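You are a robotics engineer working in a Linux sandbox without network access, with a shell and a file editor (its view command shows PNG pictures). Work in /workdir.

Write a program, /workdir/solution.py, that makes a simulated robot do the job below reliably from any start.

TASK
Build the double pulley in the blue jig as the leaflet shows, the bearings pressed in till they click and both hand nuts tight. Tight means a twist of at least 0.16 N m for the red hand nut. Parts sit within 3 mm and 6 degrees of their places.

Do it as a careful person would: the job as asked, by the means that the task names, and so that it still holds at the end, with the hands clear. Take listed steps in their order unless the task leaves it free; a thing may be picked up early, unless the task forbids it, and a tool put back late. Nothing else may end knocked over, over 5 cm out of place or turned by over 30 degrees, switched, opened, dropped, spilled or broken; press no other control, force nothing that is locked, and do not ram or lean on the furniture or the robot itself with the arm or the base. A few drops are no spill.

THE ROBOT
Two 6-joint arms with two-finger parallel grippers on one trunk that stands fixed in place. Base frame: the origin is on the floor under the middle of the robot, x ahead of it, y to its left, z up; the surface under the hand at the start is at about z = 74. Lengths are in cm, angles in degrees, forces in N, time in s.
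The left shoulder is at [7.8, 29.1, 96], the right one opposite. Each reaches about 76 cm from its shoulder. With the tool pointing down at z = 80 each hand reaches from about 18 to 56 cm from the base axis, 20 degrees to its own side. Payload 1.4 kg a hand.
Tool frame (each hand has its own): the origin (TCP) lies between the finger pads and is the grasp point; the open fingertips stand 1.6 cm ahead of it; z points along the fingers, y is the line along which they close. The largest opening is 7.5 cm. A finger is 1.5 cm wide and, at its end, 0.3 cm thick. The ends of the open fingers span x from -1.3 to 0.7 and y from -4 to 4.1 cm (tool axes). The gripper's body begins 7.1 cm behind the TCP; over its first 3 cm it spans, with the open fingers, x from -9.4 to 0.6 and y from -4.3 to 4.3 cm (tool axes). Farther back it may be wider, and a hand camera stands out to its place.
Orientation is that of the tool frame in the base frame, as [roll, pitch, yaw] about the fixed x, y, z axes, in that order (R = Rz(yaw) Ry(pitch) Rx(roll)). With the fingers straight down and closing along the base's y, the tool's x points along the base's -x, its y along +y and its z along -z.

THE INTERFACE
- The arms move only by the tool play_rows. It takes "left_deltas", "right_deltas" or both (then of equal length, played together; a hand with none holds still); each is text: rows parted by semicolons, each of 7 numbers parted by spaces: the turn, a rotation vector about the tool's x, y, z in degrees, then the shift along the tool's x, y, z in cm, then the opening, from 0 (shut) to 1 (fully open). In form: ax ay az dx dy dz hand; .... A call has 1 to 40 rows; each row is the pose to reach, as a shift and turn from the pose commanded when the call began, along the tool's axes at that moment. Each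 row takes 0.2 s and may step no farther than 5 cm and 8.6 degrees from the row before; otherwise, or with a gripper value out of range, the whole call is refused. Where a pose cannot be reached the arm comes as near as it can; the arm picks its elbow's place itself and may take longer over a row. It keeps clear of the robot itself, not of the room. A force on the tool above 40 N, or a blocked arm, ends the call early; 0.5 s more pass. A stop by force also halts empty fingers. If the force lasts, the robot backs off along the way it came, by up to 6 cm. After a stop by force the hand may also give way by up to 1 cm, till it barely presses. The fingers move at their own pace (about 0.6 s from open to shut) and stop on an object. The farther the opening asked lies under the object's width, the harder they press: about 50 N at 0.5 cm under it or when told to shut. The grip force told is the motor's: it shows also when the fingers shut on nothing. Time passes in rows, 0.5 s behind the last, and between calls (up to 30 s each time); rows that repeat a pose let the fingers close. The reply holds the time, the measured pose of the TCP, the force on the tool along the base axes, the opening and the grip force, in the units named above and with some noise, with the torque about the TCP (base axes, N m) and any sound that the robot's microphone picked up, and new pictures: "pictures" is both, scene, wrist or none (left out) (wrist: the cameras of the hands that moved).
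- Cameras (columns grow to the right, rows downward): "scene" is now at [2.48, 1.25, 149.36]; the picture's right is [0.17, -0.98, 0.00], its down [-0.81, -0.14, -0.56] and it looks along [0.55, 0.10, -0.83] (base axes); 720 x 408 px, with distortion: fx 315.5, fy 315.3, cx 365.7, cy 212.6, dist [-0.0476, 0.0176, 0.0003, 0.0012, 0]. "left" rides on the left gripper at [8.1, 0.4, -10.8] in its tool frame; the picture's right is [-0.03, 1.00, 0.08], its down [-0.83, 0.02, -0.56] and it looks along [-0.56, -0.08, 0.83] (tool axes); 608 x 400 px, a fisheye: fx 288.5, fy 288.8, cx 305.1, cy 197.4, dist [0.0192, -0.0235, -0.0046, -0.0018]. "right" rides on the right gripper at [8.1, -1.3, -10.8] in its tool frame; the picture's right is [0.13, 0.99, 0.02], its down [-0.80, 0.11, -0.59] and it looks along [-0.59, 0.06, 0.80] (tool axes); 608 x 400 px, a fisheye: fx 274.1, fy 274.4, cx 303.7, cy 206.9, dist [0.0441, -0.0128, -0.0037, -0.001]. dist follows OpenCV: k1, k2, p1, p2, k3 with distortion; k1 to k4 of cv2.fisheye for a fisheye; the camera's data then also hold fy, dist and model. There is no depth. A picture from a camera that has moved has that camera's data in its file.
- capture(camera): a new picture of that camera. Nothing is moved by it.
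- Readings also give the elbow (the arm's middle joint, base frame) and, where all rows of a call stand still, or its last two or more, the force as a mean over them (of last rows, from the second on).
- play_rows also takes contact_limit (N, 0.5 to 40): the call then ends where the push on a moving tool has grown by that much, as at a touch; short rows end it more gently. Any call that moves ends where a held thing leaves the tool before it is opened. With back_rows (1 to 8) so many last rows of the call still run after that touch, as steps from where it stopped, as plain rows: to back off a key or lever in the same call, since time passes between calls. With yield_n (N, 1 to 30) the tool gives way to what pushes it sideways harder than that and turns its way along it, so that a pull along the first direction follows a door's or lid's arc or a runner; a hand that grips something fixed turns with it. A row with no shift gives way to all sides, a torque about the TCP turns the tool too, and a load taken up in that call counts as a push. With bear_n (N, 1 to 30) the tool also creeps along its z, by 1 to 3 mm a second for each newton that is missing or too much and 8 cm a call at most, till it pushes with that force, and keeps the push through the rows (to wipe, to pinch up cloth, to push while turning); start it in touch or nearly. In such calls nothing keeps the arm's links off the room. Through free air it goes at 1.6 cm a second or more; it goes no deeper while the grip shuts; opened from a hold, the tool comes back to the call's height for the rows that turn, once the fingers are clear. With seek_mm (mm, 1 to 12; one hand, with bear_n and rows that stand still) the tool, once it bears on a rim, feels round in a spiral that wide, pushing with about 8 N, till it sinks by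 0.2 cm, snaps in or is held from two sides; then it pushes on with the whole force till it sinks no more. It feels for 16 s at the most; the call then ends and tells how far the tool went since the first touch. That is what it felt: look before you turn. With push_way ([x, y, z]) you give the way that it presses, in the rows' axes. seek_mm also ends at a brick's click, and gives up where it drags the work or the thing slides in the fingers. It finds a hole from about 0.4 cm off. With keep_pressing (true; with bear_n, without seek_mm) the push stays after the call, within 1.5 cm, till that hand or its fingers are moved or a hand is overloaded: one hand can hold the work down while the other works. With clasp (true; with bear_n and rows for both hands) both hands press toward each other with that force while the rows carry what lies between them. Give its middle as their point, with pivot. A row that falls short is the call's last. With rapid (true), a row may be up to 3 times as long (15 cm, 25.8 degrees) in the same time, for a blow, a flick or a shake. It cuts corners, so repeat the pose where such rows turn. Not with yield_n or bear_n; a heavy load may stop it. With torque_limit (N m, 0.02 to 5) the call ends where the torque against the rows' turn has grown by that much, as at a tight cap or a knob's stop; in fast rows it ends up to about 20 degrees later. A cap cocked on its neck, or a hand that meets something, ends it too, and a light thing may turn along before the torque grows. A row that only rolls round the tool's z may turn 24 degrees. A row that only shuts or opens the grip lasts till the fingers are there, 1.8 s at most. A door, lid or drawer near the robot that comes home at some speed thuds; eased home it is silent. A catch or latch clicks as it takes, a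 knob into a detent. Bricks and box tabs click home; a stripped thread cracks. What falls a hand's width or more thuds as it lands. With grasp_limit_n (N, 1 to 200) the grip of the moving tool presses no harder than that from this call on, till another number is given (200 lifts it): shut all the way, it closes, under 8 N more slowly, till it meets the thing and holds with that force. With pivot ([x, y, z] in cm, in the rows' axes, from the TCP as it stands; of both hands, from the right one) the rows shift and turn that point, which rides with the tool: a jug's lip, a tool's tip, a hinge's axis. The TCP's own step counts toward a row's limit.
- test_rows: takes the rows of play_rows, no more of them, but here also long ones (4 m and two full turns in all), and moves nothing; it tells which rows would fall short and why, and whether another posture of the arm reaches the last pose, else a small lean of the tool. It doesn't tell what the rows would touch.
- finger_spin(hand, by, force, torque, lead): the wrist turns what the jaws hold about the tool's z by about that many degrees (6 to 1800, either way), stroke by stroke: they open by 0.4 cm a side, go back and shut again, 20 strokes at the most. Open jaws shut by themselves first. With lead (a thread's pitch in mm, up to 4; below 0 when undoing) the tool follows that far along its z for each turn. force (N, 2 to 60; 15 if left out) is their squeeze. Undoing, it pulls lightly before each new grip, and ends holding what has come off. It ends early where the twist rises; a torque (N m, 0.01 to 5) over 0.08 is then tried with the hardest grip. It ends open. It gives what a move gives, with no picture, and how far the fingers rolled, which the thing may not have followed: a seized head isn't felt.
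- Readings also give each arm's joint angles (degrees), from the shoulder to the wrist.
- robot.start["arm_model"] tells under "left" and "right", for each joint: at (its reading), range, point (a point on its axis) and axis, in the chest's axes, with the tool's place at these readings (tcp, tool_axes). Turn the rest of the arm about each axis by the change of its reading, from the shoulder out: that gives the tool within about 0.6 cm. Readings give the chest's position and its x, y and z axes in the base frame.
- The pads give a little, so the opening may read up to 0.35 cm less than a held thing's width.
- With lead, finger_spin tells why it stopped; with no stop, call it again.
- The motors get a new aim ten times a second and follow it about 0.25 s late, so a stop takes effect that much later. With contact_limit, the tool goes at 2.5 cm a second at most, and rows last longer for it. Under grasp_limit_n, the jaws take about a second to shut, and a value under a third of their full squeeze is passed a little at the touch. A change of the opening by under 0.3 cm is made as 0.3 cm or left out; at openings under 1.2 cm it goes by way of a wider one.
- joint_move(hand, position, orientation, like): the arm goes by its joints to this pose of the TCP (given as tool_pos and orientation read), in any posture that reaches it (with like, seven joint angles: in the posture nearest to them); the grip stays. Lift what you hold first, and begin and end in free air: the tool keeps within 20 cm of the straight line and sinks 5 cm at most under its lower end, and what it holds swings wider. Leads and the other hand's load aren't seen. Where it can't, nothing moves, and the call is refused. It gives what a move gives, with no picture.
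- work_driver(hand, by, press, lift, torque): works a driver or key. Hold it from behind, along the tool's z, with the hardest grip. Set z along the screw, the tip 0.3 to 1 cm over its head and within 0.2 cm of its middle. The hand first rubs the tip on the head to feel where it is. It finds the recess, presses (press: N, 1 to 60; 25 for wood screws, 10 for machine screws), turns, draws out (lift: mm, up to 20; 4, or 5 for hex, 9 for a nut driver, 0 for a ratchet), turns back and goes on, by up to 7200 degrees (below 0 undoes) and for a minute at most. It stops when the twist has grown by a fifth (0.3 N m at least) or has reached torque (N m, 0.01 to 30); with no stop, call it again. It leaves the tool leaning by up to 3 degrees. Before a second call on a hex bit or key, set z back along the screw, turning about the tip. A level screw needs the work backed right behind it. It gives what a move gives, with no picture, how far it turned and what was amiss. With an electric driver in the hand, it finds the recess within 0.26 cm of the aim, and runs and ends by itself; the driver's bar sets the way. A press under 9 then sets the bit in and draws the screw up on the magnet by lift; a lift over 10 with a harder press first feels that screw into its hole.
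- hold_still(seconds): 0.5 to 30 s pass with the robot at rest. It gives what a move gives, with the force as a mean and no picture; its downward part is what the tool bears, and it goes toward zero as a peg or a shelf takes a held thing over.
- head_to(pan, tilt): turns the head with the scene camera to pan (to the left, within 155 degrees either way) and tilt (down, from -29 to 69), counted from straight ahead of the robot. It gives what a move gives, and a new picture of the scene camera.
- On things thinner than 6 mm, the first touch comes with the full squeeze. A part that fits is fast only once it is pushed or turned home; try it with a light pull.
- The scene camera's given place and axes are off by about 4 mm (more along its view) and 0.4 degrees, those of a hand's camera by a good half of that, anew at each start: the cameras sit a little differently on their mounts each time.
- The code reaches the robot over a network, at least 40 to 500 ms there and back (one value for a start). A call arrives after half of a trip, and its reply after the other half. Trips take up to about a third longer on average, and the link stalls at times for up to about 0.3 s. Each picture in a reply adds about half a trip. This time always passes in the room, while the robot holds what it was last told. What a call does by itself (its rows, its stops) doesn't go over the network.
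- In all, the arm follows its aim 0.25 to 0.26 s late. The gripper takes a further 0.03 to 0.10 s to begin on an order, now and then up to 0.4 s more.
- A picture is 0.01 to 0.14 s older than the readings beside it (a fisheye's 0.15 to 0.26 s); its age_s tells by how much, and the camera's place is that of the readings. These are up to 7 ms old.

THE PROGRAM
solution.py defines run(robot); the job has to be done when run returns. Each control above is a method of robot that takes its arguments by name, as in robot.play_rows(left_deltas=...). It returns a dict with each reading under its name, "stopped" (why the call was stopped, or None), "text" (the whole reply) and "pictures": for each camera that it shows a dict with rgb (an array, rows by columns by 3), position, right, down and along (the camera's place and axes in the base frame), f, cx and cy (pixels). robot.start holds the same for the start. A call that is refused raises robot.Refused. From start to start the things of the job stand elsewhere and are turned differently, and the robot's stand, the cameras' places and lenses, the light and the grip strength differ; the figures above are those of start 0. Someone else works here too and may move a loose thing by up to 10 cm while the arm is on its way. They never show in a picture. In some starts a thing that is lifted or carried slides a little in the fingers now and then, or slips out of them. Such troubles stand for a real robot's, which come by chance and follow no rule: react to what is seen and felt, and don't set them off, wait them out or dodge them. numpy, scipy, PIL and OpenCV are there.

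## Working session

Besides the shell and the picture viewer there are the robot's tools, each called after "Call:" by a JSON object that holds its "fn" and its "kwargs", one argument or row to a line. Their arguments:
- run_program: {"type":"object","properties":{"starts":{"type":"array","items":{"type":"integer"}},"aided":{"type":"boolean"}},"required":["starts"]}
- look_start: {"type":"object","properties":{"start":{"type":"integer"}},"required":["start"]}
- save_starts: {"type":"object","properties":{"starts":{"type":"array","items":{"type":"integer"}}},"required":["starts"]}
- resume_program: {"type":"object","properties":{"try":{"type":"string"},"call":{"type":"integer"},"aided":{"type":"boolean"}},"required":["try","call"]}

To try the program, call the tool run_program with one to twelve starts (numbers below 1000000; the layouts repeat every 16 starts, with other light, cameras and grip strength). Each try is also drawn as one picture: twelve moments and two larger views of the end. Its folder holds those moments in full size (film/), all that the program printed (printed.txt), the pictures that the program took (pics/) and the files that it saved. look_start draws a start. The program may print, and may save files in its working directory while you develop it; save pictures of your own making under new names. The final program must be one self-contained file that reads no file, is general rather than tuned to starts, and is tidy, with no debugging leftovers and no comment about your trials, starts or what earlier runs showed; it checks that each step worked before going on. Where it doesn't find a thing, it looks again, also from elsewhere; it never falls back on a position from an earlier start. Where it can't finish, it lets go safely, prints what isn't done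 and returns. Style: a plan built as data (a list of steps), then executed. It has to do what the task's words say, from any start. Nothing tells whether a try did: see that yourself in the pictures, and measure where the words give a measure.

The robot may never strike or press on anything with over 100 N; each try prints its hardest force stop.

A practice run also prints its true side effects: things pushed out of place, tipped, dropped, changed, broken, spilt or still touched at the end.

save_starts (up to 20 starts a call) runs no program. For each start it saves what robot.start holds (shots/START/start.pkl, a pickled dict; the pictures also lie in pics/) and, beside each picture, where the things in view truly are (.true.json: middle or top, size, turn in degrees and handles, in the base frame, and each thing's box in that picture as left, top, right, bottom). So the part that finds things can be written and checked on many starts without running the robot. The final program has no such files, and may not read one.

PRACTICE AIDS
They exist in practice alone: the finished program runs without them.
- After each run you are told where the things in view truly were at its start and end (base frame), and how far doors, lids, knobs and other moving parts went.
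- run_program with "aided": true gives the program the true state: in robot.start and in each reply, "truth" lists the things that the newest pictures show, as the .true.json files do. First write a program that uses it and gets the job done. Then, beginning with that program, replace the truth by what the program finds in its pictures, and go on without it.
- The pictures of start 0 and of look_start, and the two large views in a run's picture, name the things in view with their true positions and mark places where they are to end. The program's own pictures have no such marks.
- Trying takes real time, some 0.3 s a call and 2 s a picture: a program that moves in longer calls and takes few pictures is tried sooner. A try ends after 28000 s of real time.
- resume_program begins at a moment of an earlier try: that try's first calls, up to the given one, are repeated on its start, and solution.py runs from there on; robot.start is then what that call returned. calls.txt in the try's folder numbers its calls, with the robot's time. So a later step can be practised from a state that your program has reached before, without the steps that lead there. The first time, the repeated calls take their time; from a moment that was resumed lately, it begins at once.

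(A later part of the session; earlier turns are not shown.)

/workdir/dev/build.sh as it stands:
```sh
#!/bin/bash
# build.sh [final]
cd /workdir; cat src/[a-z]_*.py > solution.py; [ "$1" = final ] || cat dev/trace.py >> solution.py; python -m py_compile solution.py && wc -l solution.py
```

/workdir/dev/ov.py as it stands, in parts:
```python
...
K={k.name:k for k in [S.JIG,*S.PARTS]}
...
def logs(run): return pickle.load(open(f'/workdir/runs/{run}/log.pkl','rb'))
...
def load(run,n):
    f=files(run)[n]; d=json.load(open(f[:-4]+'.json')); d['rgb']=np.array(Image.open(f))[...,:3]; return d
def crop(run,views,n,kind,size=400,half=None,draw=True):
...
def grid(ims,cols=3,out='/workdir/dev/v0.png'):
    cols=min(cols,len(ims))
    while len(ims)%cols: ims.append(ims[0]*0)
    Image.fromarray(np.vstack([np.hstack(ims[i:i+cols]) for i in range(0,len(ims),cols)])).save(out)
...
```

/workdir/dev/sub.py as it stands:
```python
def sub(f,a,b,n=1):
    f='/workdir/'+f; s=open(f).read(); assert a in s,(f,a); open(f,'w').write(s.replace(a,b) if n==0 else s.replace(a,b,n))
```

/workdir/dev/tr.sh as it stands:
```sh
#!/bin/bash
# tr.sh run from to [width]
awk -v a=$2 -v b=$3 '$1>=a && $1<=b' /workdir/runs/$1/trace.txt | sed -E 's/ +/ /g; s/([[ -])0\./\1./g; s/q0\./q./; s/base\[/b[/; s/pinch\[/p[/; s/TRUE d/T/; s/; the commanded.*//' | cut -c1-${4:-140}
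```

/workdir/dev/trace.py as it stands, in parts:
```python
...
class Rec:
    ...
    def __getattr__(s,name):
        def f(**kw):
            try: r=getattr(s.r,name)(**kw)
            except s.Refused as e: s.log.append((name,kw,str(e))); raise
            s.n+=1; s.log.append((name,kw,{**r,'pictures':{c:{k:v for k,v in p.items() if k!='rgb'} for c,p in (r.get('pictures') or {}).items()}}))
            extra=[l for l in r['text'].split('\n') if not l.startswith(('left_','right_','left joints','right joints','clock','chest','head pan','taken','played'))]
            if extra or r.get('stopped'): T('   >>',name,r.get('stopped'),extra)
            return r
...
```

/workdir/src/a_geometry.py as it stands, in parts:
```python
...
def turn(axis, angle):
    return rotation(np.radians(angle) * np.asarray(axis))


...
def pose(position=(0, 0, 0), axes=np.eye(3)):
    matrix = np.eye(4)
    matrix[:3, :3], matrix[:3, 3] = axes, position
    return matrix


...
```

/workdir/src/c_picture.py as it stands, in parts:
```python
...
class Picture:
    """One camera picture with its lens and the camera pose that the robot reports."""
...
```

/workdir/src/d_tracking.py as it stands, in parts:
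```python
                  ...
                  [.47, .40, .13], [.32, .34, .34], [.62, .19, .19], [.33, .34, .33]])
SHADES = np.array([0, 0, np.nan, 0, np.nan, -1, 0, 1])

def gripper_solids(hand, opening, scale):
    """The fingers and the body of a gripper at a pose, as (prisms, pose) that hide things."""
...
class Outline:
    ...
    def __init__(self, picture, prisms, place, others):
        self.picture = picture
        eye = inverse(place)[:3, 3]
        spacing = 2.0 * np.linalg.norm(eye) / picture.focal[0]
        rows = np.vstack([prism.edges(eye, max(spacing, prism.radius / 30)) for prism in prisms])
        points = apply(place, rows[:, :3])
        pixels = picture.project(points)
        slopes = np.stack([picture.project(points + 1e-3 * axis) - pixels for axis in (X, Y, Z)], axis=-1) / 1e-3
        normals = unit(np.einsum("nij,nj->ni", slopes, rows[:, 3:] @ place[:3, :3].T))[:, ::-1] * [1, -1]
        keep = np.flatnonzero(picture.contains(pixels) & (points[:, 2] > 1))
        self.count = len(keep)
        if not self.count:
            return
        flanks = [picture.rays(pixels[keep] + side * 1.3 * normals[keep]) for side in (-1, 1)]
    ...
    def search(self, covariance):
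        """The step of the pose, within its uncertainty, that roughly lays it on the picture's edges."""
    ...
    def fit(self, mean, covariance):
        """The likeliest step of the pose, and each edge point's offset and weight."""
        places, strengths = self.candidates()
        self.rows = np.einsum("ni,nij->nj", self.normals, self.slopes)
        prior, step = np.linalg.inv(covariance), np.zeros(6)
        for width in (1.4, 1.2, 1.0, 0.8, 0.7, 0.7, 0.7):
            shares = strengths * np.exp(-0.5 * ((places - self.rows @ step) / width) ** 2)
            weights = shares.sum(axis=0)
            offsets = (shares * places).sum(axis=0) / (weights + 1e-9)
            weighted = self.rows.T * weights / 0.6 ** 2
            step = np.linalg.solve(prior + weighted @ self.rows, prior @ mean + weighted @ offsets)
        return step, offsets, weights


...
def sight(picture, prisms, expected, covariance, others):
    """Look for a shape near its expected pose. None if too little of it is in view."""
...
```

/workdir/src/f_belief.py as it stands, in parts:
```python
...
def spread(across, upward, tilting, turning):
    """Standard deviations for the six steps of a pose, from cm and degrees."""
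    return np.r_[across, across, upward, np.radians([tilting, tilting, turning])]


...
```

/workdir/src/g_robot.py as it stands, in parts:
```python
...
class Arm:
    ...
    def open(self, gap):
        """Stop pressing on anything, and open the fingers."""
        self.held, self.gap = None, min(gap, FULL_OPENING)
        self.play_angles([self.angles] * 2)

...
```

```bash
cd /workdir && grep -E "confirm" runs/026_start3/trace.txt | sed -E 's/ +/ /g; s/pinch\[[^]]*\] //' | cut -c1-120; dev/tr.sh 026_start3 194 212 130;  dev/tr.sh 026_start3 226 238 130; python dev/ov.py 026_start3 bear 204 208 211 232 234 238
```

```text
44 confirm r stud1 q0.76/0.6/393 base[-0.04 -0.05 1.98] y-0.1 t0.2 op3.98 F-1 TRUE d[0.1 0.1 -0.3] t0
66 confirm r guar2 q0.89/0.5/142 base[0.03 0.06 0.43] y179.9 t0.2 op3.48 F-0 TRUE d[0.0 0.1 -0.2] t0
92 confirm r bush9 q0.74/0.8/119 base[4.57 0.00 0.48] y-119.7 t0.4 op3.52 F1 TRUE d[0.1 0.1 -0.2] t0
137 confirm r bush4 q0.74/0.9/109 base[-4.61 -0.00 0.42] y-150.3 t1.0 op3.55 F-0 TRUE d[0.1 0.1 -0.2] t0
163 confirm r whee5 q0.75/1.0/195 base[4.67 0.01 1.24] y-30.1 t0.5 op7.50 F-0 TRUE d[0.1 0.1 -0.2] t0
189 confirm r whee10 q0.62/1.1/238 base[-4.54 -0.03 1.25] y-15.2 t1.5 op7.50 F-0 TRUE d[0.0 0.1 -0.2] t0
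211 confirm r bear6 q0.82/1.7/53 base[4.66 -0.05 3.09] y-89.9 t5.7 op4.00 F-1 TRUE d[0.2 0.2 -0.3] t6
195 close_in r bear6 q.76/2.1/101 b[.01 8.52 -1.94] y-87.4 t0.2 p[-.06 -.05 1.22] op4.00 F-2 T[.0 .1 -.1] t0 !whee10:0.41/1
197 grasp r bear6 q.71/1.5/100 b[.07 8.56 -1.94] y-86.8 t0.9 p[-.02 .01 1.16] op2.40 F0 T[.1 .1 -.2] t0 !whee5:0.32/3
199 take r bear6 q.77/2.1/99 b[.18 8.50 1.20] y-86.8 t0.6 p[-.04 -.02 1.15] op2.40 F-0 T[.0 .1 -.2] t0
202 fit r bear6 q.73/0.9/101 b[4.60 -.11 10.05] y-89.3 t0.3 p[-.05 -.01 1.16] op2.40 F-2 T[.1 .1 -.1] t1
204 enter r bear6 q.71/2.8/97 b[4.63 .17 6.73] y-89.4 t1.2 p[.00 -.03 1.19] op2.40 F0 T[.1 .1 -.1] t0
206 passed r bear6 q.70/1.9/94 b[4.55 .03 5.38] y-89.7 t0.3 p[-.02 -.00 1.20] op2.40 F-0 T[.0 .1 -.1] t1
208 slide_do r bear6 q.62/0.8/82 b[4.64 -.01 3.37] y-89.9 t0.6 p[-.01 -.00 1.19] op2.40 F1 T[.1 .1 -.2] t1
211 confirm r bear6 q.82/1.7/53 b[4.66 -.05 3.09] y-89.9 t5.7 p[-.16 .19 7.26] op4.00 F-1 T[.2 .2 -.3] t6
211 SETBACK the bearing does not lie on its seat
211 take bear11 right cost 5.6 pitch 30 roll 0 at [33.52 22.77] q [63 68 49 31 -1 -2] to [52.42 -4.32] [ 28 46 79 24 -9 -17]
228 fit r bear11 q.81/1.8/98 b[4.80 .16 9.35] y-105.0 t0.4 p[-.22 -.01 1.29] op2.42 F-0 T[.2 .2 -.2] t1
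230 enter r bear11 q.82/1.4/97 b[4.51 -.11 7.41] y-106.1 t0.2 p[-.20 -.02 1.31] op2.42 F-1 T[.2 .2 -.2] t1
232 passed r bear11 q.77/3.1/93 b[4.66 -.03 5.54] y-105.2 t0.3 p[-.22 -.07 1.33] op2.42 F-1 T[.2 .2 -.3] t1 !bush4:0.23/2
234 slide_do r bear11 q.72/2.1/75 b[4.71 -.14 3.68] y-105.0 t0.8 p[-.22 -.09 1.33] op2.42 F2 T[.2 .2 -.3] t0 !bush4:0.24/2
236 slide_do r bear11 q.72/1.3/78 b[4.72 -.12 3.68] y-104.7 t0.1 p[-.25 -.07 1.32] op2.42 F2 T[.2 .3 -.3] t1 !bush4:0.25/2
238 slide_do r bear11 q.75/1.6/77 b[4.74 -.12 3.67] y-105.0 t0.2 p[-.26 -.05 1.35] op2.42 F4 T[.2 .3 -.3] t1
238 SETBACK the bearing sticks on its way down
```

```bash
cd /workdir && grep -E "confirm" runs/026_start5/trace.txt | sed -E 's/ +/ /g; s/pinch\[[^]]*\] //' | cut -c1-120; dev/tr.sh 026_start5 38 56 130;  dev/tr.sh 026_start5 84 93 130;  dev/tr.sh 026_start5 358 372 130
```

```text
48 confirm r stud1 q0.76/2.1/335 base[0.19 -0.04 1.87] y0.1 t0.4 op4.05 F0 TRUE d[0.9 0.6 -0.9] t0 !bear11:0.22/2
80 confirm r guar2 q0.78/1.2/173 base[-0.03 -0.07 0.47] y-0.2 t0.2 op5.97 F0 TRUE d[0.8 0.5 -0.7] t0
138 confirm r bush9 q0.68/1.1/118 base[4.64 0.03 0.53] y-59.7 t1.0 op3.48 F-0 TRUE d[0.8 0.5 -0.5] t0
166 confirm r bush4 q0.63/0.7/117 base[-4.61 -0.03 0.48] y-120.3 t0.2 op3.51 F-2 TRUE d[0.9 0.6 -0.5] t0
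198 confirm r whee10 q0.57/1.6/201 base[4.63 0.06 1.18] y-29.6 t1.7 op7.50 F1 TRUE d[0.8 0.6 -0.6] t0
252 confirm r whee5 q0.52/1.3/248 base[-4.53 0.04 1.19] y-89.9 t1.7 op7.44 F-1 TRUE d[0.9 0.5 -0.5] t0 !bush4:0.28/2
278 confirm r bear6 q0.60/0.7/38 base[4.63 -0.02 2.82] y-29.5 t0.2 op3.99 F-1 TRUE d[0.9 0.5 -0.5] t0
304 confirm r bear11 q0.59/0.9/44 base[-4.60 0.14 2.83] y-60.0 t2.3 op3.96 F1 TRUE d[0.9 0.5 -0.5] t0
501 confirm r spac7 q0.59/1.3/77 base[4.63 0.01 3.70] y-105.3 t1.2 op3.54 F-0 TRUE d[0.7 0.4 -0.4] t0
565 confirm r spac12 q0.58/3.2/75 base[-4.79 -0.16 4.29] y-56.5 t11.9 op3.54 F1 TRUE d[0.3 0.3 -0.3] t12 !whee5:0.16/2 !
651 confirm r spac12 q0.25/1.7/62 NO base[-4.58 -0.18 3.65] y-47.7 t0.0 op3.45 F-1 TRUE d[-0.0 -0.1 -0.9] t5 !whee5:0.28
39 passed r stud1 q.73/2.9/243 b[.01 -.01 2.06] y-.1 t0.3 p[-4.32 -2.31 3.41] op0.84 F-2 T[.9 .5 -.7] t0
41 enter r stud1 q.69/2.5/249 b[-.02 .16 2.83] y-.2 t0.4 p[-4.31 -2.28 3.46] op0.84 F-3 T[.9 .6 -.8] t0
43 passed r stud1 q.77/2.8/227 b[.13 -.08 2.03] y0.1 t0.8 p[-4.42 -2.26 3.36] op0.84 F-1 T[.9 .6 -.8] t1
45 slide_do r stud1 q.75/2.1/238 b[.18 -.01 1.99] y0.1 t0.5 p[-4.43 -2.28 3.41] op0.84 F-2 T[.9 .6 -.8] t1
48 confirm r stud1 q.76/2.1/335 b[.19 -.04 1.87] y0.1 t0.4 p[-4.50 -2.44 10.77] op4.05 F0 T[.9 .6 -.9] t0 !bear11:0.22/2
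48 STEP stand the guard on its pins cpu 20 scale .942
48 take guar2 right cost 4.6 pitch 30 roll 0 at [62.22 -21.88] q [ 5 64 52 41 -14 -24] to [52.07 -16.94] [ 10 49 74 50 -30 -69]
50 take r guar2 q.87/3.6/166 b[-3.51 -11.97 -1.88] y-49.0 t0.3 p[.32 -.74 12.94] op6.03 F1 T[.7 .4 -.7] t0 !jig0:0.17/2 !stud1:0.2
52 close_in r guar2 q.85/2.6/217 b[-3.30 -12.18 -1.94] y-48.6 t0.2 p[.09 .17 5.73] op6.03 F-0 T[.8 .4 -.7] t0
54 close_in r guar2 q.82/1.6/234 b[-3.37 -12.19 -1.92] y-48.7 t0.2 p[-.09 .13 3.30] op6.03 F0 T[.8 .4 -.6] t0
56 close_in r guar2 q.83/1.9/234 b[-3.44 -12.19 -1.91] y-48.6 t0.3 p[.15 .19 3.52] op6.03 F-1 T[.8 .3 -.6] t0
84 close_in r bush4 q.66/1.1/181 b[13.80 18.97 -1.90] y-77.3 t0.3 p[-.02 .03 3.80] op3.45 F-1 T[.7 .4 -.7] t0
86 close_in r bush4 q.59/1.5/199 b[13.84 18.94 -1.89] y-77.2 t0.3 p[-.14 -.17 1.71] op3.45 F0 T[.8 .5 -.7] t0
88 close_in r bush4 q.56/1.1/201 b[13.85 18.92 -1.89] y-76.5 t0.3 p[.14 -.20 1.78] op3.45 F1 T[.8 .5 -.7] t0
90 close_in r bush4 q.57/0.9/201 b[13.82 18.88 -1.88] y-76.4 t0.3 p[.02 -.10 1.70] op3.45 F-0 T[.8 .5 -.7] t0
92 SETBACK the fingers shut to 2.2 cm, which does not suit the bush
93 take bush9 right cost .3 pitch 20 roll 0 at [39.39 -15.44] q [ 23 31 116 18 1 7] to [52.49 -12.33] [ 20 53 69 43 -7 -15]
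358 >> play_rows None ['stops so far: 1, the hardest at 40 N']
359 passed r spac12 q.37/4.4/104 b[5.00 -.96 6.56] y-29.1 t5.4 p[-.09 -.18 .39] op1.68 F2 T[.2 .3 .1] t27 !guar2:0.53/7 !jig0:0.40
360 >> play_rows None ['stops so far: 1, the hardest at 40 N']
361 enter r spac12 q.45/2.7/105 b[5.00 -.65 7.75] y-28.7 t22.4 p[-.27 -.15 .15] op1.68 F1 T[.4 .5 .4] t24
362 >> play_rows None ['stops so far: 1, the hardest at 40 N']
363 enter r spac12 q.29/0.9/101 NO b[4.74 .05 7.20] y-29.5 t0.1 p[-.20 -.15 .24] op1.68 F0 T[.8 .7 .4] t8
364 >> play_rows None ['stops so far: 1, the hardest at 40 N']
365 passed r spac12 q.30/2.1/77 NO b[4.75 .01 5.32] y-30.3 t0.3 p[-.20 -.15 .24] op1.68 F-0 T[.9 .6 .4] t7 !jig0:0.42/3
366 >> play_rows None ['stops so far: 1, the hardest at 40 N']
367 slide_do r spac12 q.43/1.8/58 b[4.69 -.11 4.66] y-30.8 t4.1 p[-.30 .02 .25] op1.68 F2 T[1.0 .6 .4] t8 !jig0:0.41/3 !bear6:0.29
368 >> play_rows None ['stops so far: 1, the hardest at 40 N']
369 slide_do r spac12 q.43/1.7/60 b[4.77 -.14 4.61] y-31.3 t9.6 p[-.24 -.10 .33] op1.68 F4 T[1.0 .5 .4] t9
370 >> play_rows None ['stops so far: 1, the hardest at 40 N']
371 slide_do r spac12 q.37/2.7/75 b[4.81 .10 4.56] y-32.5 t2.4 p[-.33 -.14 .36] op1.68 F8 T[.8 .6 .2] t13 !jig0:0.35/5 !stud1:0.32
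371 SETBACK the spacer sticks on its way down
372 >> play_rows None ['stops so far: 1, the hardest at 40 N']
```

```bash
cd /workdir && sed -i "s/'taken','played'/'taken','played','stops so far'/" dev/trace.py && sed -i 's#trace.txt | sed#trace.txt | grep -v "None \\[.stops so far" | sed#' dev/tr.sh; dev/tr.sh 026_start5 304 358 130 | grep -v close_in; grep -E "STEP" runs/026_start5/trace.txt | awk '{printf "%s ",$NF}'; python dev/ov.py 026_start5 bush 90 ; cp dev/v0.png dev/v1.png; python - <<'E'
import sys; sys.path.insert(0,'dev')
from ov import *
r='026_start5'; V=logs(r)[1]
grid([crop(r,V,90,'bush'),crop(r,V,50,'zzz')]+[crop(r,V,n,'spacer') for n in (350,355,357,359)])
E
```

```text
304 confirm r bear11 q.59/0.9/44 b[-4.60 .14 2.83] y-60.0 t2.3 p[.56 -.14 8.23] op3.96 F1 T[.9 .5 -.5] t0
304 STEP press the first bearing in till it clicks cpu 66 scale .935
304 sweep 0 (5.083119868303632, 'right', 25, 12)
306 press r stud1 q.50/0.7/96 b[.06 -.02 1.94] y0.1 t0.2 p[1.99 3.79 10.99] op2.76 F-0 T[.8 .4 -.5] t0
308 press r stud1 q.44/1.7/155 b[.08 -.03 1.94] y0.2 t0.2 p[1.81 3.99 4.78] op2.76 F-0 T[.8 .5 -.5] t0 !jig0:0.36/4
313 >> play_rows None ['heard: snap', 'stops so far: 1, the hardest at 40 N']
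316 STEP press the second bearing in till it clicks cpu 67 scale .935
316 sweep 0 (5.29179606695753, 'right', 20, -12)
318 press r stud1 q.45/1.7/92 b[.06 -.00 1.94] y-.0 t0.2 p[.32 -3.77 10.29] op2.76 F-0 T[.8 .5 -.5] t0
320 press r stud1 q.47/1.2/118 b[.04 .01 1.94] y0.3 t0.2 p[.38 -4.52 4.77] op2.76 F-0 T[.8 .4 -.5] t0
322 press r stud1 q.51/1.1/119 b[.04 .04 1.94] y0.4 t0.2 p[.60 -4.38 4.82] op2.76 F0 T[.8 .4 -.5] t0
327 >> play_rows None ['heard: snap', 'stops so far: 1, the hardest at 40 N']
330 STEP put the first spacer on cpu 69 scale .935
330 take spac12 right cost .2 pitch 20 roll 0 at [31.33 -49.30] q [-37 24 130 11 -3 -6] to [52.40 -12.38] [20 50 70 45 -2 -1]
332 take r spac12 q.73/1.0/82 b[-38.70 15.22 -1.80] y-83.2 t0.2 p[-.17 .11 12.08] op3.48 F0 T[.9 .4 -.5] t0
338 grasp r spac12 q.45/1.1/92 b[-38.63 15.21 -1.81] y-84.6 t0.5 p[-.03 -.06 1.04] op1.68 F0 T[.8 .4 -.5] t0
340 take r spac12 q.34/1.4/91 b[-38.68 15.09 1.40] y-84.6 t1.0 p[-.04 -.04 1.03] op1.68 F-1 T[.8 .4 -.4] t0
343 fit r spac12 q.25/1.4/89 NO b[4.49 .04 10.64] y-29.8 t0.4 p[-.04 -.04 1.03] op1.68 F0 T[.7 .5 -.4] t1
345 enter r spac12 q.29/1.0/90 NO b[4.77 .32 7.08] y-29.5 t0.3 p[-.03 -.04 1.03] op1.68 F0 T[.7 .5 -.3] t1
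347 enter r spac12 q.39/3.3/59 b[4.21 .72 6.62] y-23.3 t30.8 p[.62 -.06 1.13] op1.68 F1 T[.3 .3 -.5] t1
349 enter r spac12 q.37/1.8/104 b[4.48 .25 6.73] y-31.7 t1.3 p[-.05 -.07 1.27] op1.68 F1 T[.3 .4 -.8] t30 !jig0:0.39/5
351 passed r spac12 q.31/2.7/80 b[4.81 -.68 6.13] y-30.3 t0.3 p[-.01 -.08 1.22] op1.68 F1 T[.2 .3 -.7] t31
353 passed r spac12 q.30/1.7/80 NO b[4.62 -.63 6.21] y-30.2 t1.0 p[.12 -.07 1.20] op1.68 F1 T[.1 .2 -.7] t32
355 enter r spac12 q.50/4.6/62 b[4.89 -.07 7.95] y-32.5 t10.8 p[-.02 -.17 .44] op1.68 F0 T[.2 .3 .1] t31
357 passed r spac12 q.43/1.8/91 b[5.07 -.88 6.55] y-26.2 t4.0 p[.05 -.17 .44] op1.68 F1 T[.2 .3 .1] t28
0.960 0.936 0.936 0.942 0.936 0.936 0.935 0.935 0.935 0.935 0.935 0.935 0.935 0.934 0.934 Traceback (most recent call last):
  File "<stdin>", line 4, in <module>
  File "/workdir/dev/ov.py", line 17, in crop
    d=load(run,n); P=S.Picture(d); cam,things,hand=views[n] if n in views else (None,[],None)
  File "/workdir/dev/ov.py", line 15, in load
    f=files(run)[n]; d=json.load(open(f[:-4]+'.json')); d['rgb']=np.array(Image.open(f))[...,:3]; return d
      ~~~~~~~~~~^^^
KeyError: 350
```

```bash
cd /workdir && python - <<'E'
import sys; sys.path.insert(0,'dev')
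from ov import *
r='026_start5'; V=logs(r)[1]
grid([crop(r,V,90,'bush',half=110),crop(r,V,50,'zzz')]+[crop(r,V,n,'spacer') for n in (340,345,347,349)])
E
grep -n "stopped in\|above 40" runs/026_start5/trace.txt | cut -c1-260; dev/tr.sh 026_start5 0 37 130 | grep -v close_in
```

```text
58:109    >> play_rows stopped in row 1 (right hand): the force on the tool passed its limit at 40 N (the readings are from after the stop); the commanded pose is now the measured one ['stops so far: 1, the hardest at 40 N', 'stopped in row 1 (right hand): the
0 STEP find the jig and the parts cpu 0 scale .960
9 missing ['bear6', 'bear11']
14 found bear6 [42.20 -34.48 74.45]
14 found bear11 [62.90 -5.61 74.46]
14 STEP bring out the parts that lie behind the jig cpu 12 scale .936
14 STEP lay the studded plate in the jig cpu 12 scale .936
14 take stud1 right cost 4.7 pitch 35 roll 0 at [57.07 1.86] q [32 67 48 35 6 10] to [50.93 -21.24] [ 5 37 99 22 -25 -41]
16 take r stud1 q.76/5.8/308 b[24.58 -4.55 .00] y-31.0 t0.0 p[-3.05 -4.13 11.52] op3.99 F-2 T[.6 .6 -.4] t0
28 grasp r stud1 q.74/1.2/249 b[24.41 -4.58 .01] y-31.2 t0.4 p[-3.81 -2.16 3.17] op0.84 F1 T[.7 .5 -.5] t0
30 take r stud1 q.61/1.0/255 b[24.22 -4.34 3.00] y-31.2 t0.3 p[-3.77 -2.13 3.22] op0.84 F-3 T[.5 .5 -.6] t0
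33 fit r stud1 q.65/2.4/248 b[.65 .57 11.96] y0.6 t1.7 p[-4.00 -2.24 3.33] op0.84 F-2 T[.8 .3 -.7] t2
35 enter r stud1 q.75/1.1/244 b[-.06 -.08 2.63] y-.3 t0.1 p[-4.19 -2.24 3.36] op0.84 F-2 T[.8 .5 -.8] t0
37 passed r stud1 q.75/3.3/243 b[.08 .03 2.07] y0.1 t0.4 p[-4.28 -2.29 3.34] op0.84 F-2 T[.8 .5 -.7] t0
```

View /workdir/dev/v0.png

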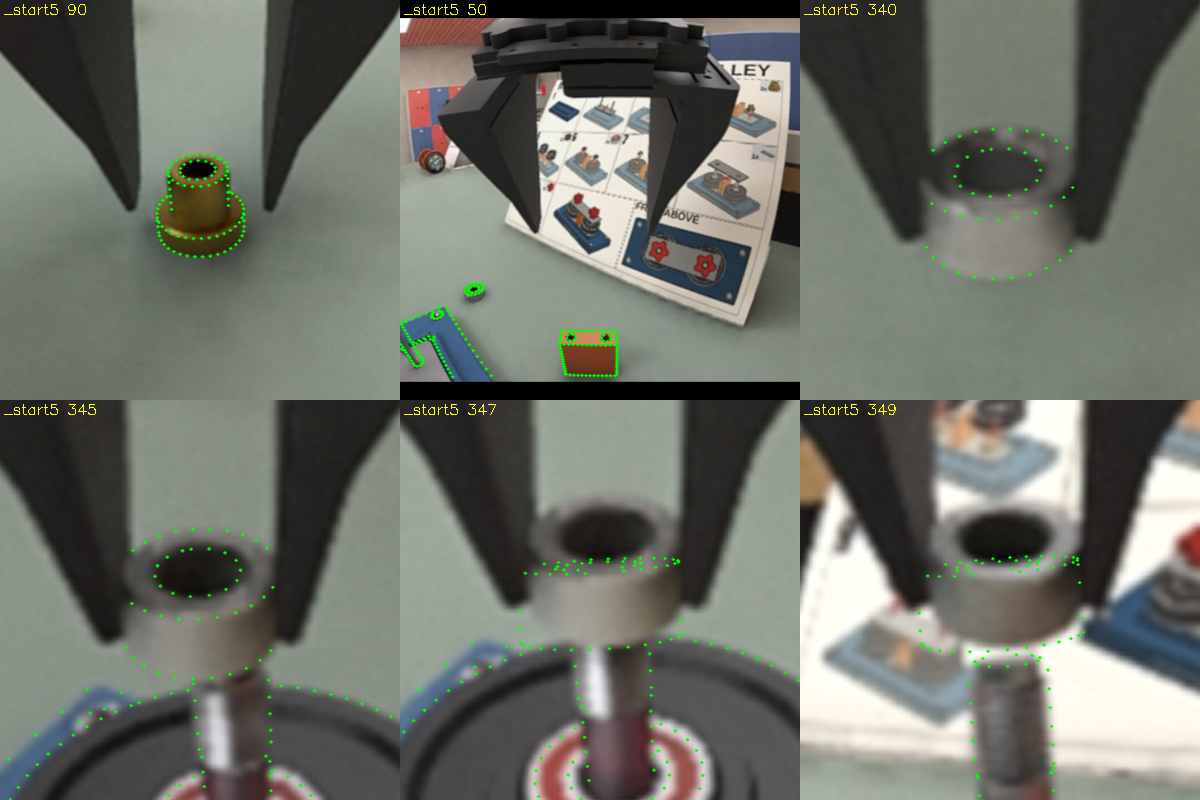

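```bash
cd /workdir && for s in 5 8 0; do grep "confirm.*stud" runs/026_start$s/trace.txt | cut -c1-8; done; python - <<'E'
import sys,re; sys.path.insert(0,'dev')
from ov import *
ims=[]
for s in (5,8):
    r=f'026_start{s}'; V=logs(r)[1]; n=int([l for l in open(f'runs/{r}/trace.txt') if re.search('confirm.*stud',l)][0].split()[0])
    ims.append(crop(r,V,n,'jig',size=700,half=150))
grid(ims)
E
```

```text
48   con
565   co
44   con
37   con
```

View /workdir/dev/v0.png

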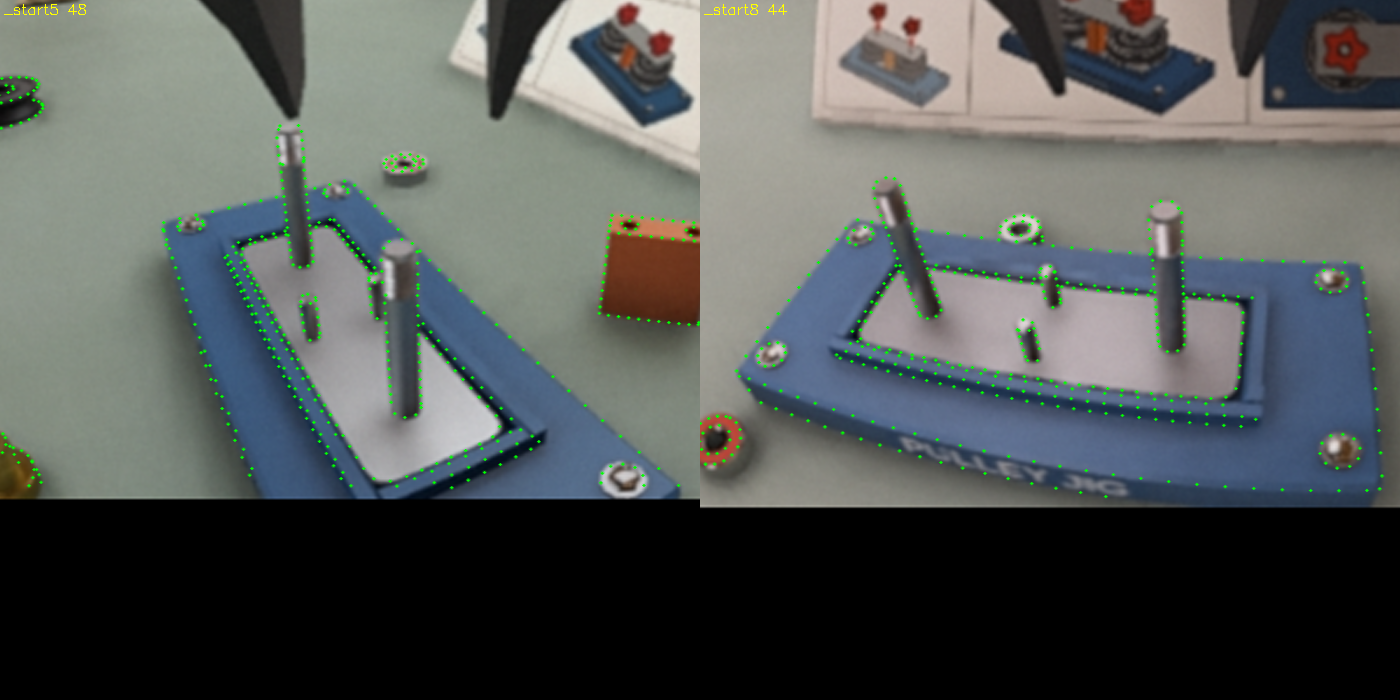

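```bash
cd /workdir && dev/tr.sh 026_start7 378 405 150; python - <<'E'
import sys,re; sys.path.insert(0,'dev')
from ov import *
r='026_start7'; V=logs(r)[1]
grid([crop(r,V,n,'nut',half=90) for n in (385,387,389)])
E
```

```text
378 orbit -30 None M[-.06 .05 .12] F[-1.20 .10 .60] op3.86
381 confirm l hand8 q.62/1.4/199 b[4.75 -.06 6.02] y-100.8 t0.6 p[.32 -.21 4.54] op5.97 F0 T[-.3 -.0 .2] t0 !stud1:0.42/2
381 STEP put the second hand nut on cpu 90 scale .971
381 take hand13 right cost 1.7 pitch 30 roll 0 at [32.35 10.65] q [59 44 97 7 4 8] to [52.62 -1.26] [33 49 69 30 5 8]
385 take r hand13 q.66/2.4/152 b[10.33 19.48 -1.87] y-46.1 t0.3 p[-.04 -.26 12.53] op6.00 F-0 T[-.4 -.0 .2] t0 !whee10:0.37/3 !jig0:0.40/3
387 close_in r hand13 q.50/1.2/215 b[10.30 19.48 -1.87] y-46.5 t0.3 p[-.10 .07 4.02] op6.00 F0 T[-.4 -.0 .2] t0 !hand8:0.32/3 !jig0:0.35/6
389 close_in r hand13 q.40/1.7/235 NO b[10.31 19.50 -1.87] y-46.5 t0.3 p[-.13 .04 1.91] op6.00 F-0 T[-.4 -.0 .2] t0 !whee10:0.35/3 !jig0:0.32/6
389 SETBACK the hand nut does not show between the fingers
394 found hand13 [32.69 11.11 73.52]
394 take hand13 right cost 1.7 pitch 30 roll 0 at [32.33 10.65] q [59 44 97 7 4 7] to [52.62 -1.26] [33 49 69 30 5 8]
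398 take r hand13 q.63/1.9/151 b[10.31 19.51 -1.87] y-46.0 t0.3 p[-.14 -.30 12.58] op6.00 F-0 T[-.5 -.0 .2] t0 !whee10:0.33/3 !jig0:0.37/2 !stud1:0.39
400 close_in r hand13 q.51/1.5/215 b[10.31 19.50 -1.87] y-46.2 t0.3 p[-.26 .08 3.90] op6.00 F-1 T[-.4 -.0 .2] t0 !hand8:0.35/3 !jig0:0.35/5
402 close_in r hand13 q.43/1.6/237 b[10.29 19.53 -1.87] y-45.8 t0.3 p[.10 .25 1.96] op6.00 F-1 T[-.5 -.1 .2] t0 !whee10:0.35/3 !jig0:0.34/5
404 close_in r hand13 q.39/2.1/237 NO b[10.30 19.54 -1.87] y-45.8 t0.3 p[-.10 -.11 1.79] op6.00 F-0 T[-.5 -.1 .2] t0 !whee10:0.36/3 !jig0:0.32/6
404 SETBACK the hand nut does not show between the fingers
```

View /workdir/dev/v0.png

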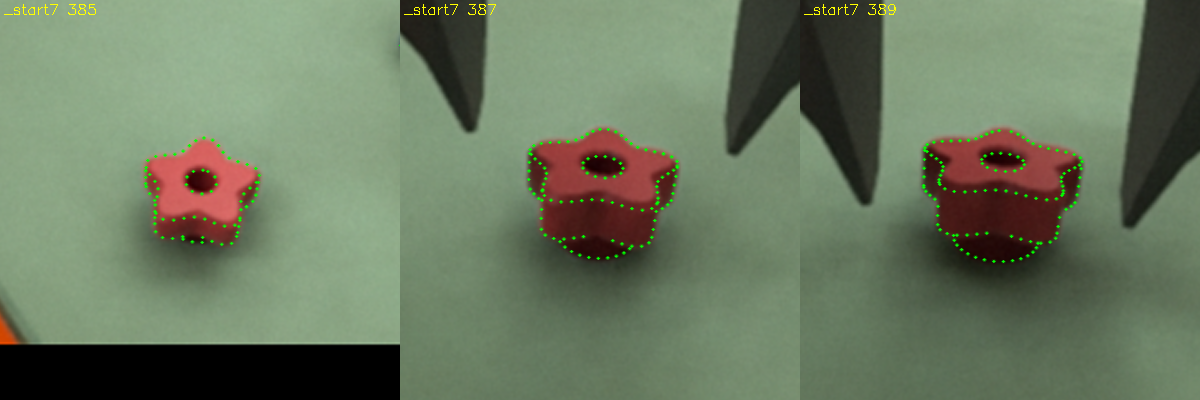

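```bash
cd /workdir && cat > dev/qual.py <<'E'
import sys,collections; sys.path.insert(0,'/workdir/dev')
from ov import *
rng=np.random.default_rng(0); Q=collections.defaultdict(list)
for run in sys.argv[1:]:
    V=logs(run)[1]; ns=[n for n in V if V[n][2] and n>14]
    bad=min([int(l.split()[0]) for l in open(f'/workdir/runs/{run}/trace.txt') if 'SETBACK' in l and ('sticks' in l or 'left the tool' in l)]+[9999])
    for n in [n for n in ns if n<bad-12][::2]:
        P=S.Picture(load(run,n)); cam,things,hand=V[n]
        for t in things:
            d=np.linalg.norm(t[1][:3,3])
            if t[2] is None or d>32: continue
            others=[(K[o[0]].prisms,o[1]) for o in things if o is not t]+S.gripper_solids(*hand)
            a=S.sight(P,K[t[0]].prisms,t[1],np.diag(S.spread(.08,.08,.7,.7)**2),others)
            ang=rng.uniform(0,7); wrong=t[1]@S.pose(rng.uniform(1.8,3)*np.array([np.cos(ang),np.sin(ang),0]),S.turn(S.Z,20))
            b=S.sight(P,K[t[0]].prisms,wrong,np.diag(S.spread(.3,.3,3,3)**2),others)
            if a and a.count>30: Q[t[0],d<20,1].append(a.quality)
            if b and b.count>30: Q[t[0],d<20,0].append(b.quality)
for k in K:
    for near in (False,True):
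        a,b=Q[k,near,1],Q[k,near,0]
        if a and b: print(f'{k:14s}','near' if near else 'far ',len(a),'true',np.percentile(a,[2,10,50]),'false',np.percentile(b,[50,90,99]))
E
R="026_start0 026_start1 026_start3 026_start4 026_start5 026_start7 026_start8"; time python dev/qual.py $R > /tmp/q0.txt; cd dev; python - <<'E'
from sub import sub
sub('src/d_tracking.py','''        for width in (1.4, 1.2, 1.0, 0.8, 0.7, 0.7, 0.7):
''','''        for width in np.hypot([1.3, 1.1, 0.9, 0.7, 0.6, 0.6, 0.6], self.slack):
''')
sub('src/d_tracking.py','''        spacing = 2.0 * np.linalg.norm(eye) / picture.focal[0]
''','''        spacing = 2.0 * np.linalg.norm(eye) / picture.focal[0]
        self.slack = 0.09 / spacing  # by how many pixels rounded edges may lie off the shape's
''')
sub('src/d_tracking.py','SHADES = np.array([0, 0, np.nan, 0, np.nan, -1, 0, 1])','SHADES = np.array([0, 0, np.nan, 0, np.nan, -1, 0, 0])')
E
cd ..; dev/build.sh; python dev/qual.py $R > /tmp/q1.txt; paste /tmp/q0.txt <(cut -c20- /tmp/q1.txt)
```

```text
1896 solution.py
jig            far  284 true [0.37 0.41 0.53] false [0.09 0.21 0.47]	 284 true [0.40 0.44 0.55] false [0.10 0.23 0.49]
jig            near 78 true [0.18 0.40 0.54] false [0.09 0.17 0.44]	 78 true [0.24 0.46 0.61] false [0.11 0.22 0.56]
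studded plate  far  229 true [0.39 0.47 0.61] false [0.20 0.33 0.53]	 230 true [0.42 0.50 0.65] false [0.22 0.35 0.49]
studded plate  near 99 true [0.45 0.48 0.60] false [0.18 0.33 0.57]	 99 true [0.50 0.54 0.68] false [0.23 0.37 0.60]
guard          far  202 true [0.52 0.69 0.79] false [0.21 0.53 0.75]	 202 true [0.52 0.71 0.81] false [0.23 0.56 0.78]
guard          near 98 true [0.59 0.68 0.79] false [0.17 0.37 0.60]	 98 true [0.63 0.71 0.82] false [0.20 0.44 0.67]
drilled plate  far  109 true [0.43 0.51 0.65] false [0.20 0.62 0.79]	 109 true [0.45 0.52 0.66] false [0.22 0.63 0.79]
drilled plate  near 32 true [0.44 0.49 0.66] false [0.14 0.28 0.58]	 32 true [0.52 0.54 0.74] false [0.20 0.29 0.60]
bush           far  128 true [0.33 0.47 0.68] false [0.20 0.67 0.79]	 128 true [0.33 0.50 0.72] false [0.21 0.71 0.80]
bush           near 113 true [0.19 0.52 0.63] false [0.13 0.30 0.70]	 114 true [0.22 0.56 0.71] false [0.16 0.34 0.80]
wheel          far  263 true [0.39 0.52 0.65] false [0.18 0.64 0.82]	 263 true [0.42 0.54 0.67] false [0.20 0.66 0.84]
wheel          near 205 true [0.40 0.48 0.60] false [0.13 0.32 0.46]	 205 true [0.46 0.55 0.66] false [0.16 0.37 0.52]
bearing        far  182 true [0.28 0.48 0.79] false [0.11 0.68 0.88]	 182 true [0.29 0.52 0.80] false [0.11 0.70 0.90]
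bearing        near 160 true [0.42 0.50 0.65] false [0.09 0.59 0.81]	 160 true [0.46 0.58 0.71] false [0.10 0.68 0.86]
spacer         far  139 true [0.47 0.60 0.72] false [0.16 0.57 0.75]	 139 true [0.31 0.73 0.79] false [0.25 0.69 0.82]
spacer         near 79 true [0.16 0.30 0.53] false [0.15 0.43 0.74]	 79 true [0.30 0.51 0.65] false [0.22 0.46 0.84]
hand nut       far  150 true [0.38 0.56 0.68] false [0.17 0.51 0.67]	 150 true [0.40 0.59 0.70] false [0.18 0.55 0.69]
hand nut       near 78 true [0.40 0.51 0.64] false [0.12 0.18 0.29]	 78 true [0.53 0.59 0.70] false [0.15 0.22 0.35]
real	3m58.044s
user	7m45.462s
sys	0m3.155s
```

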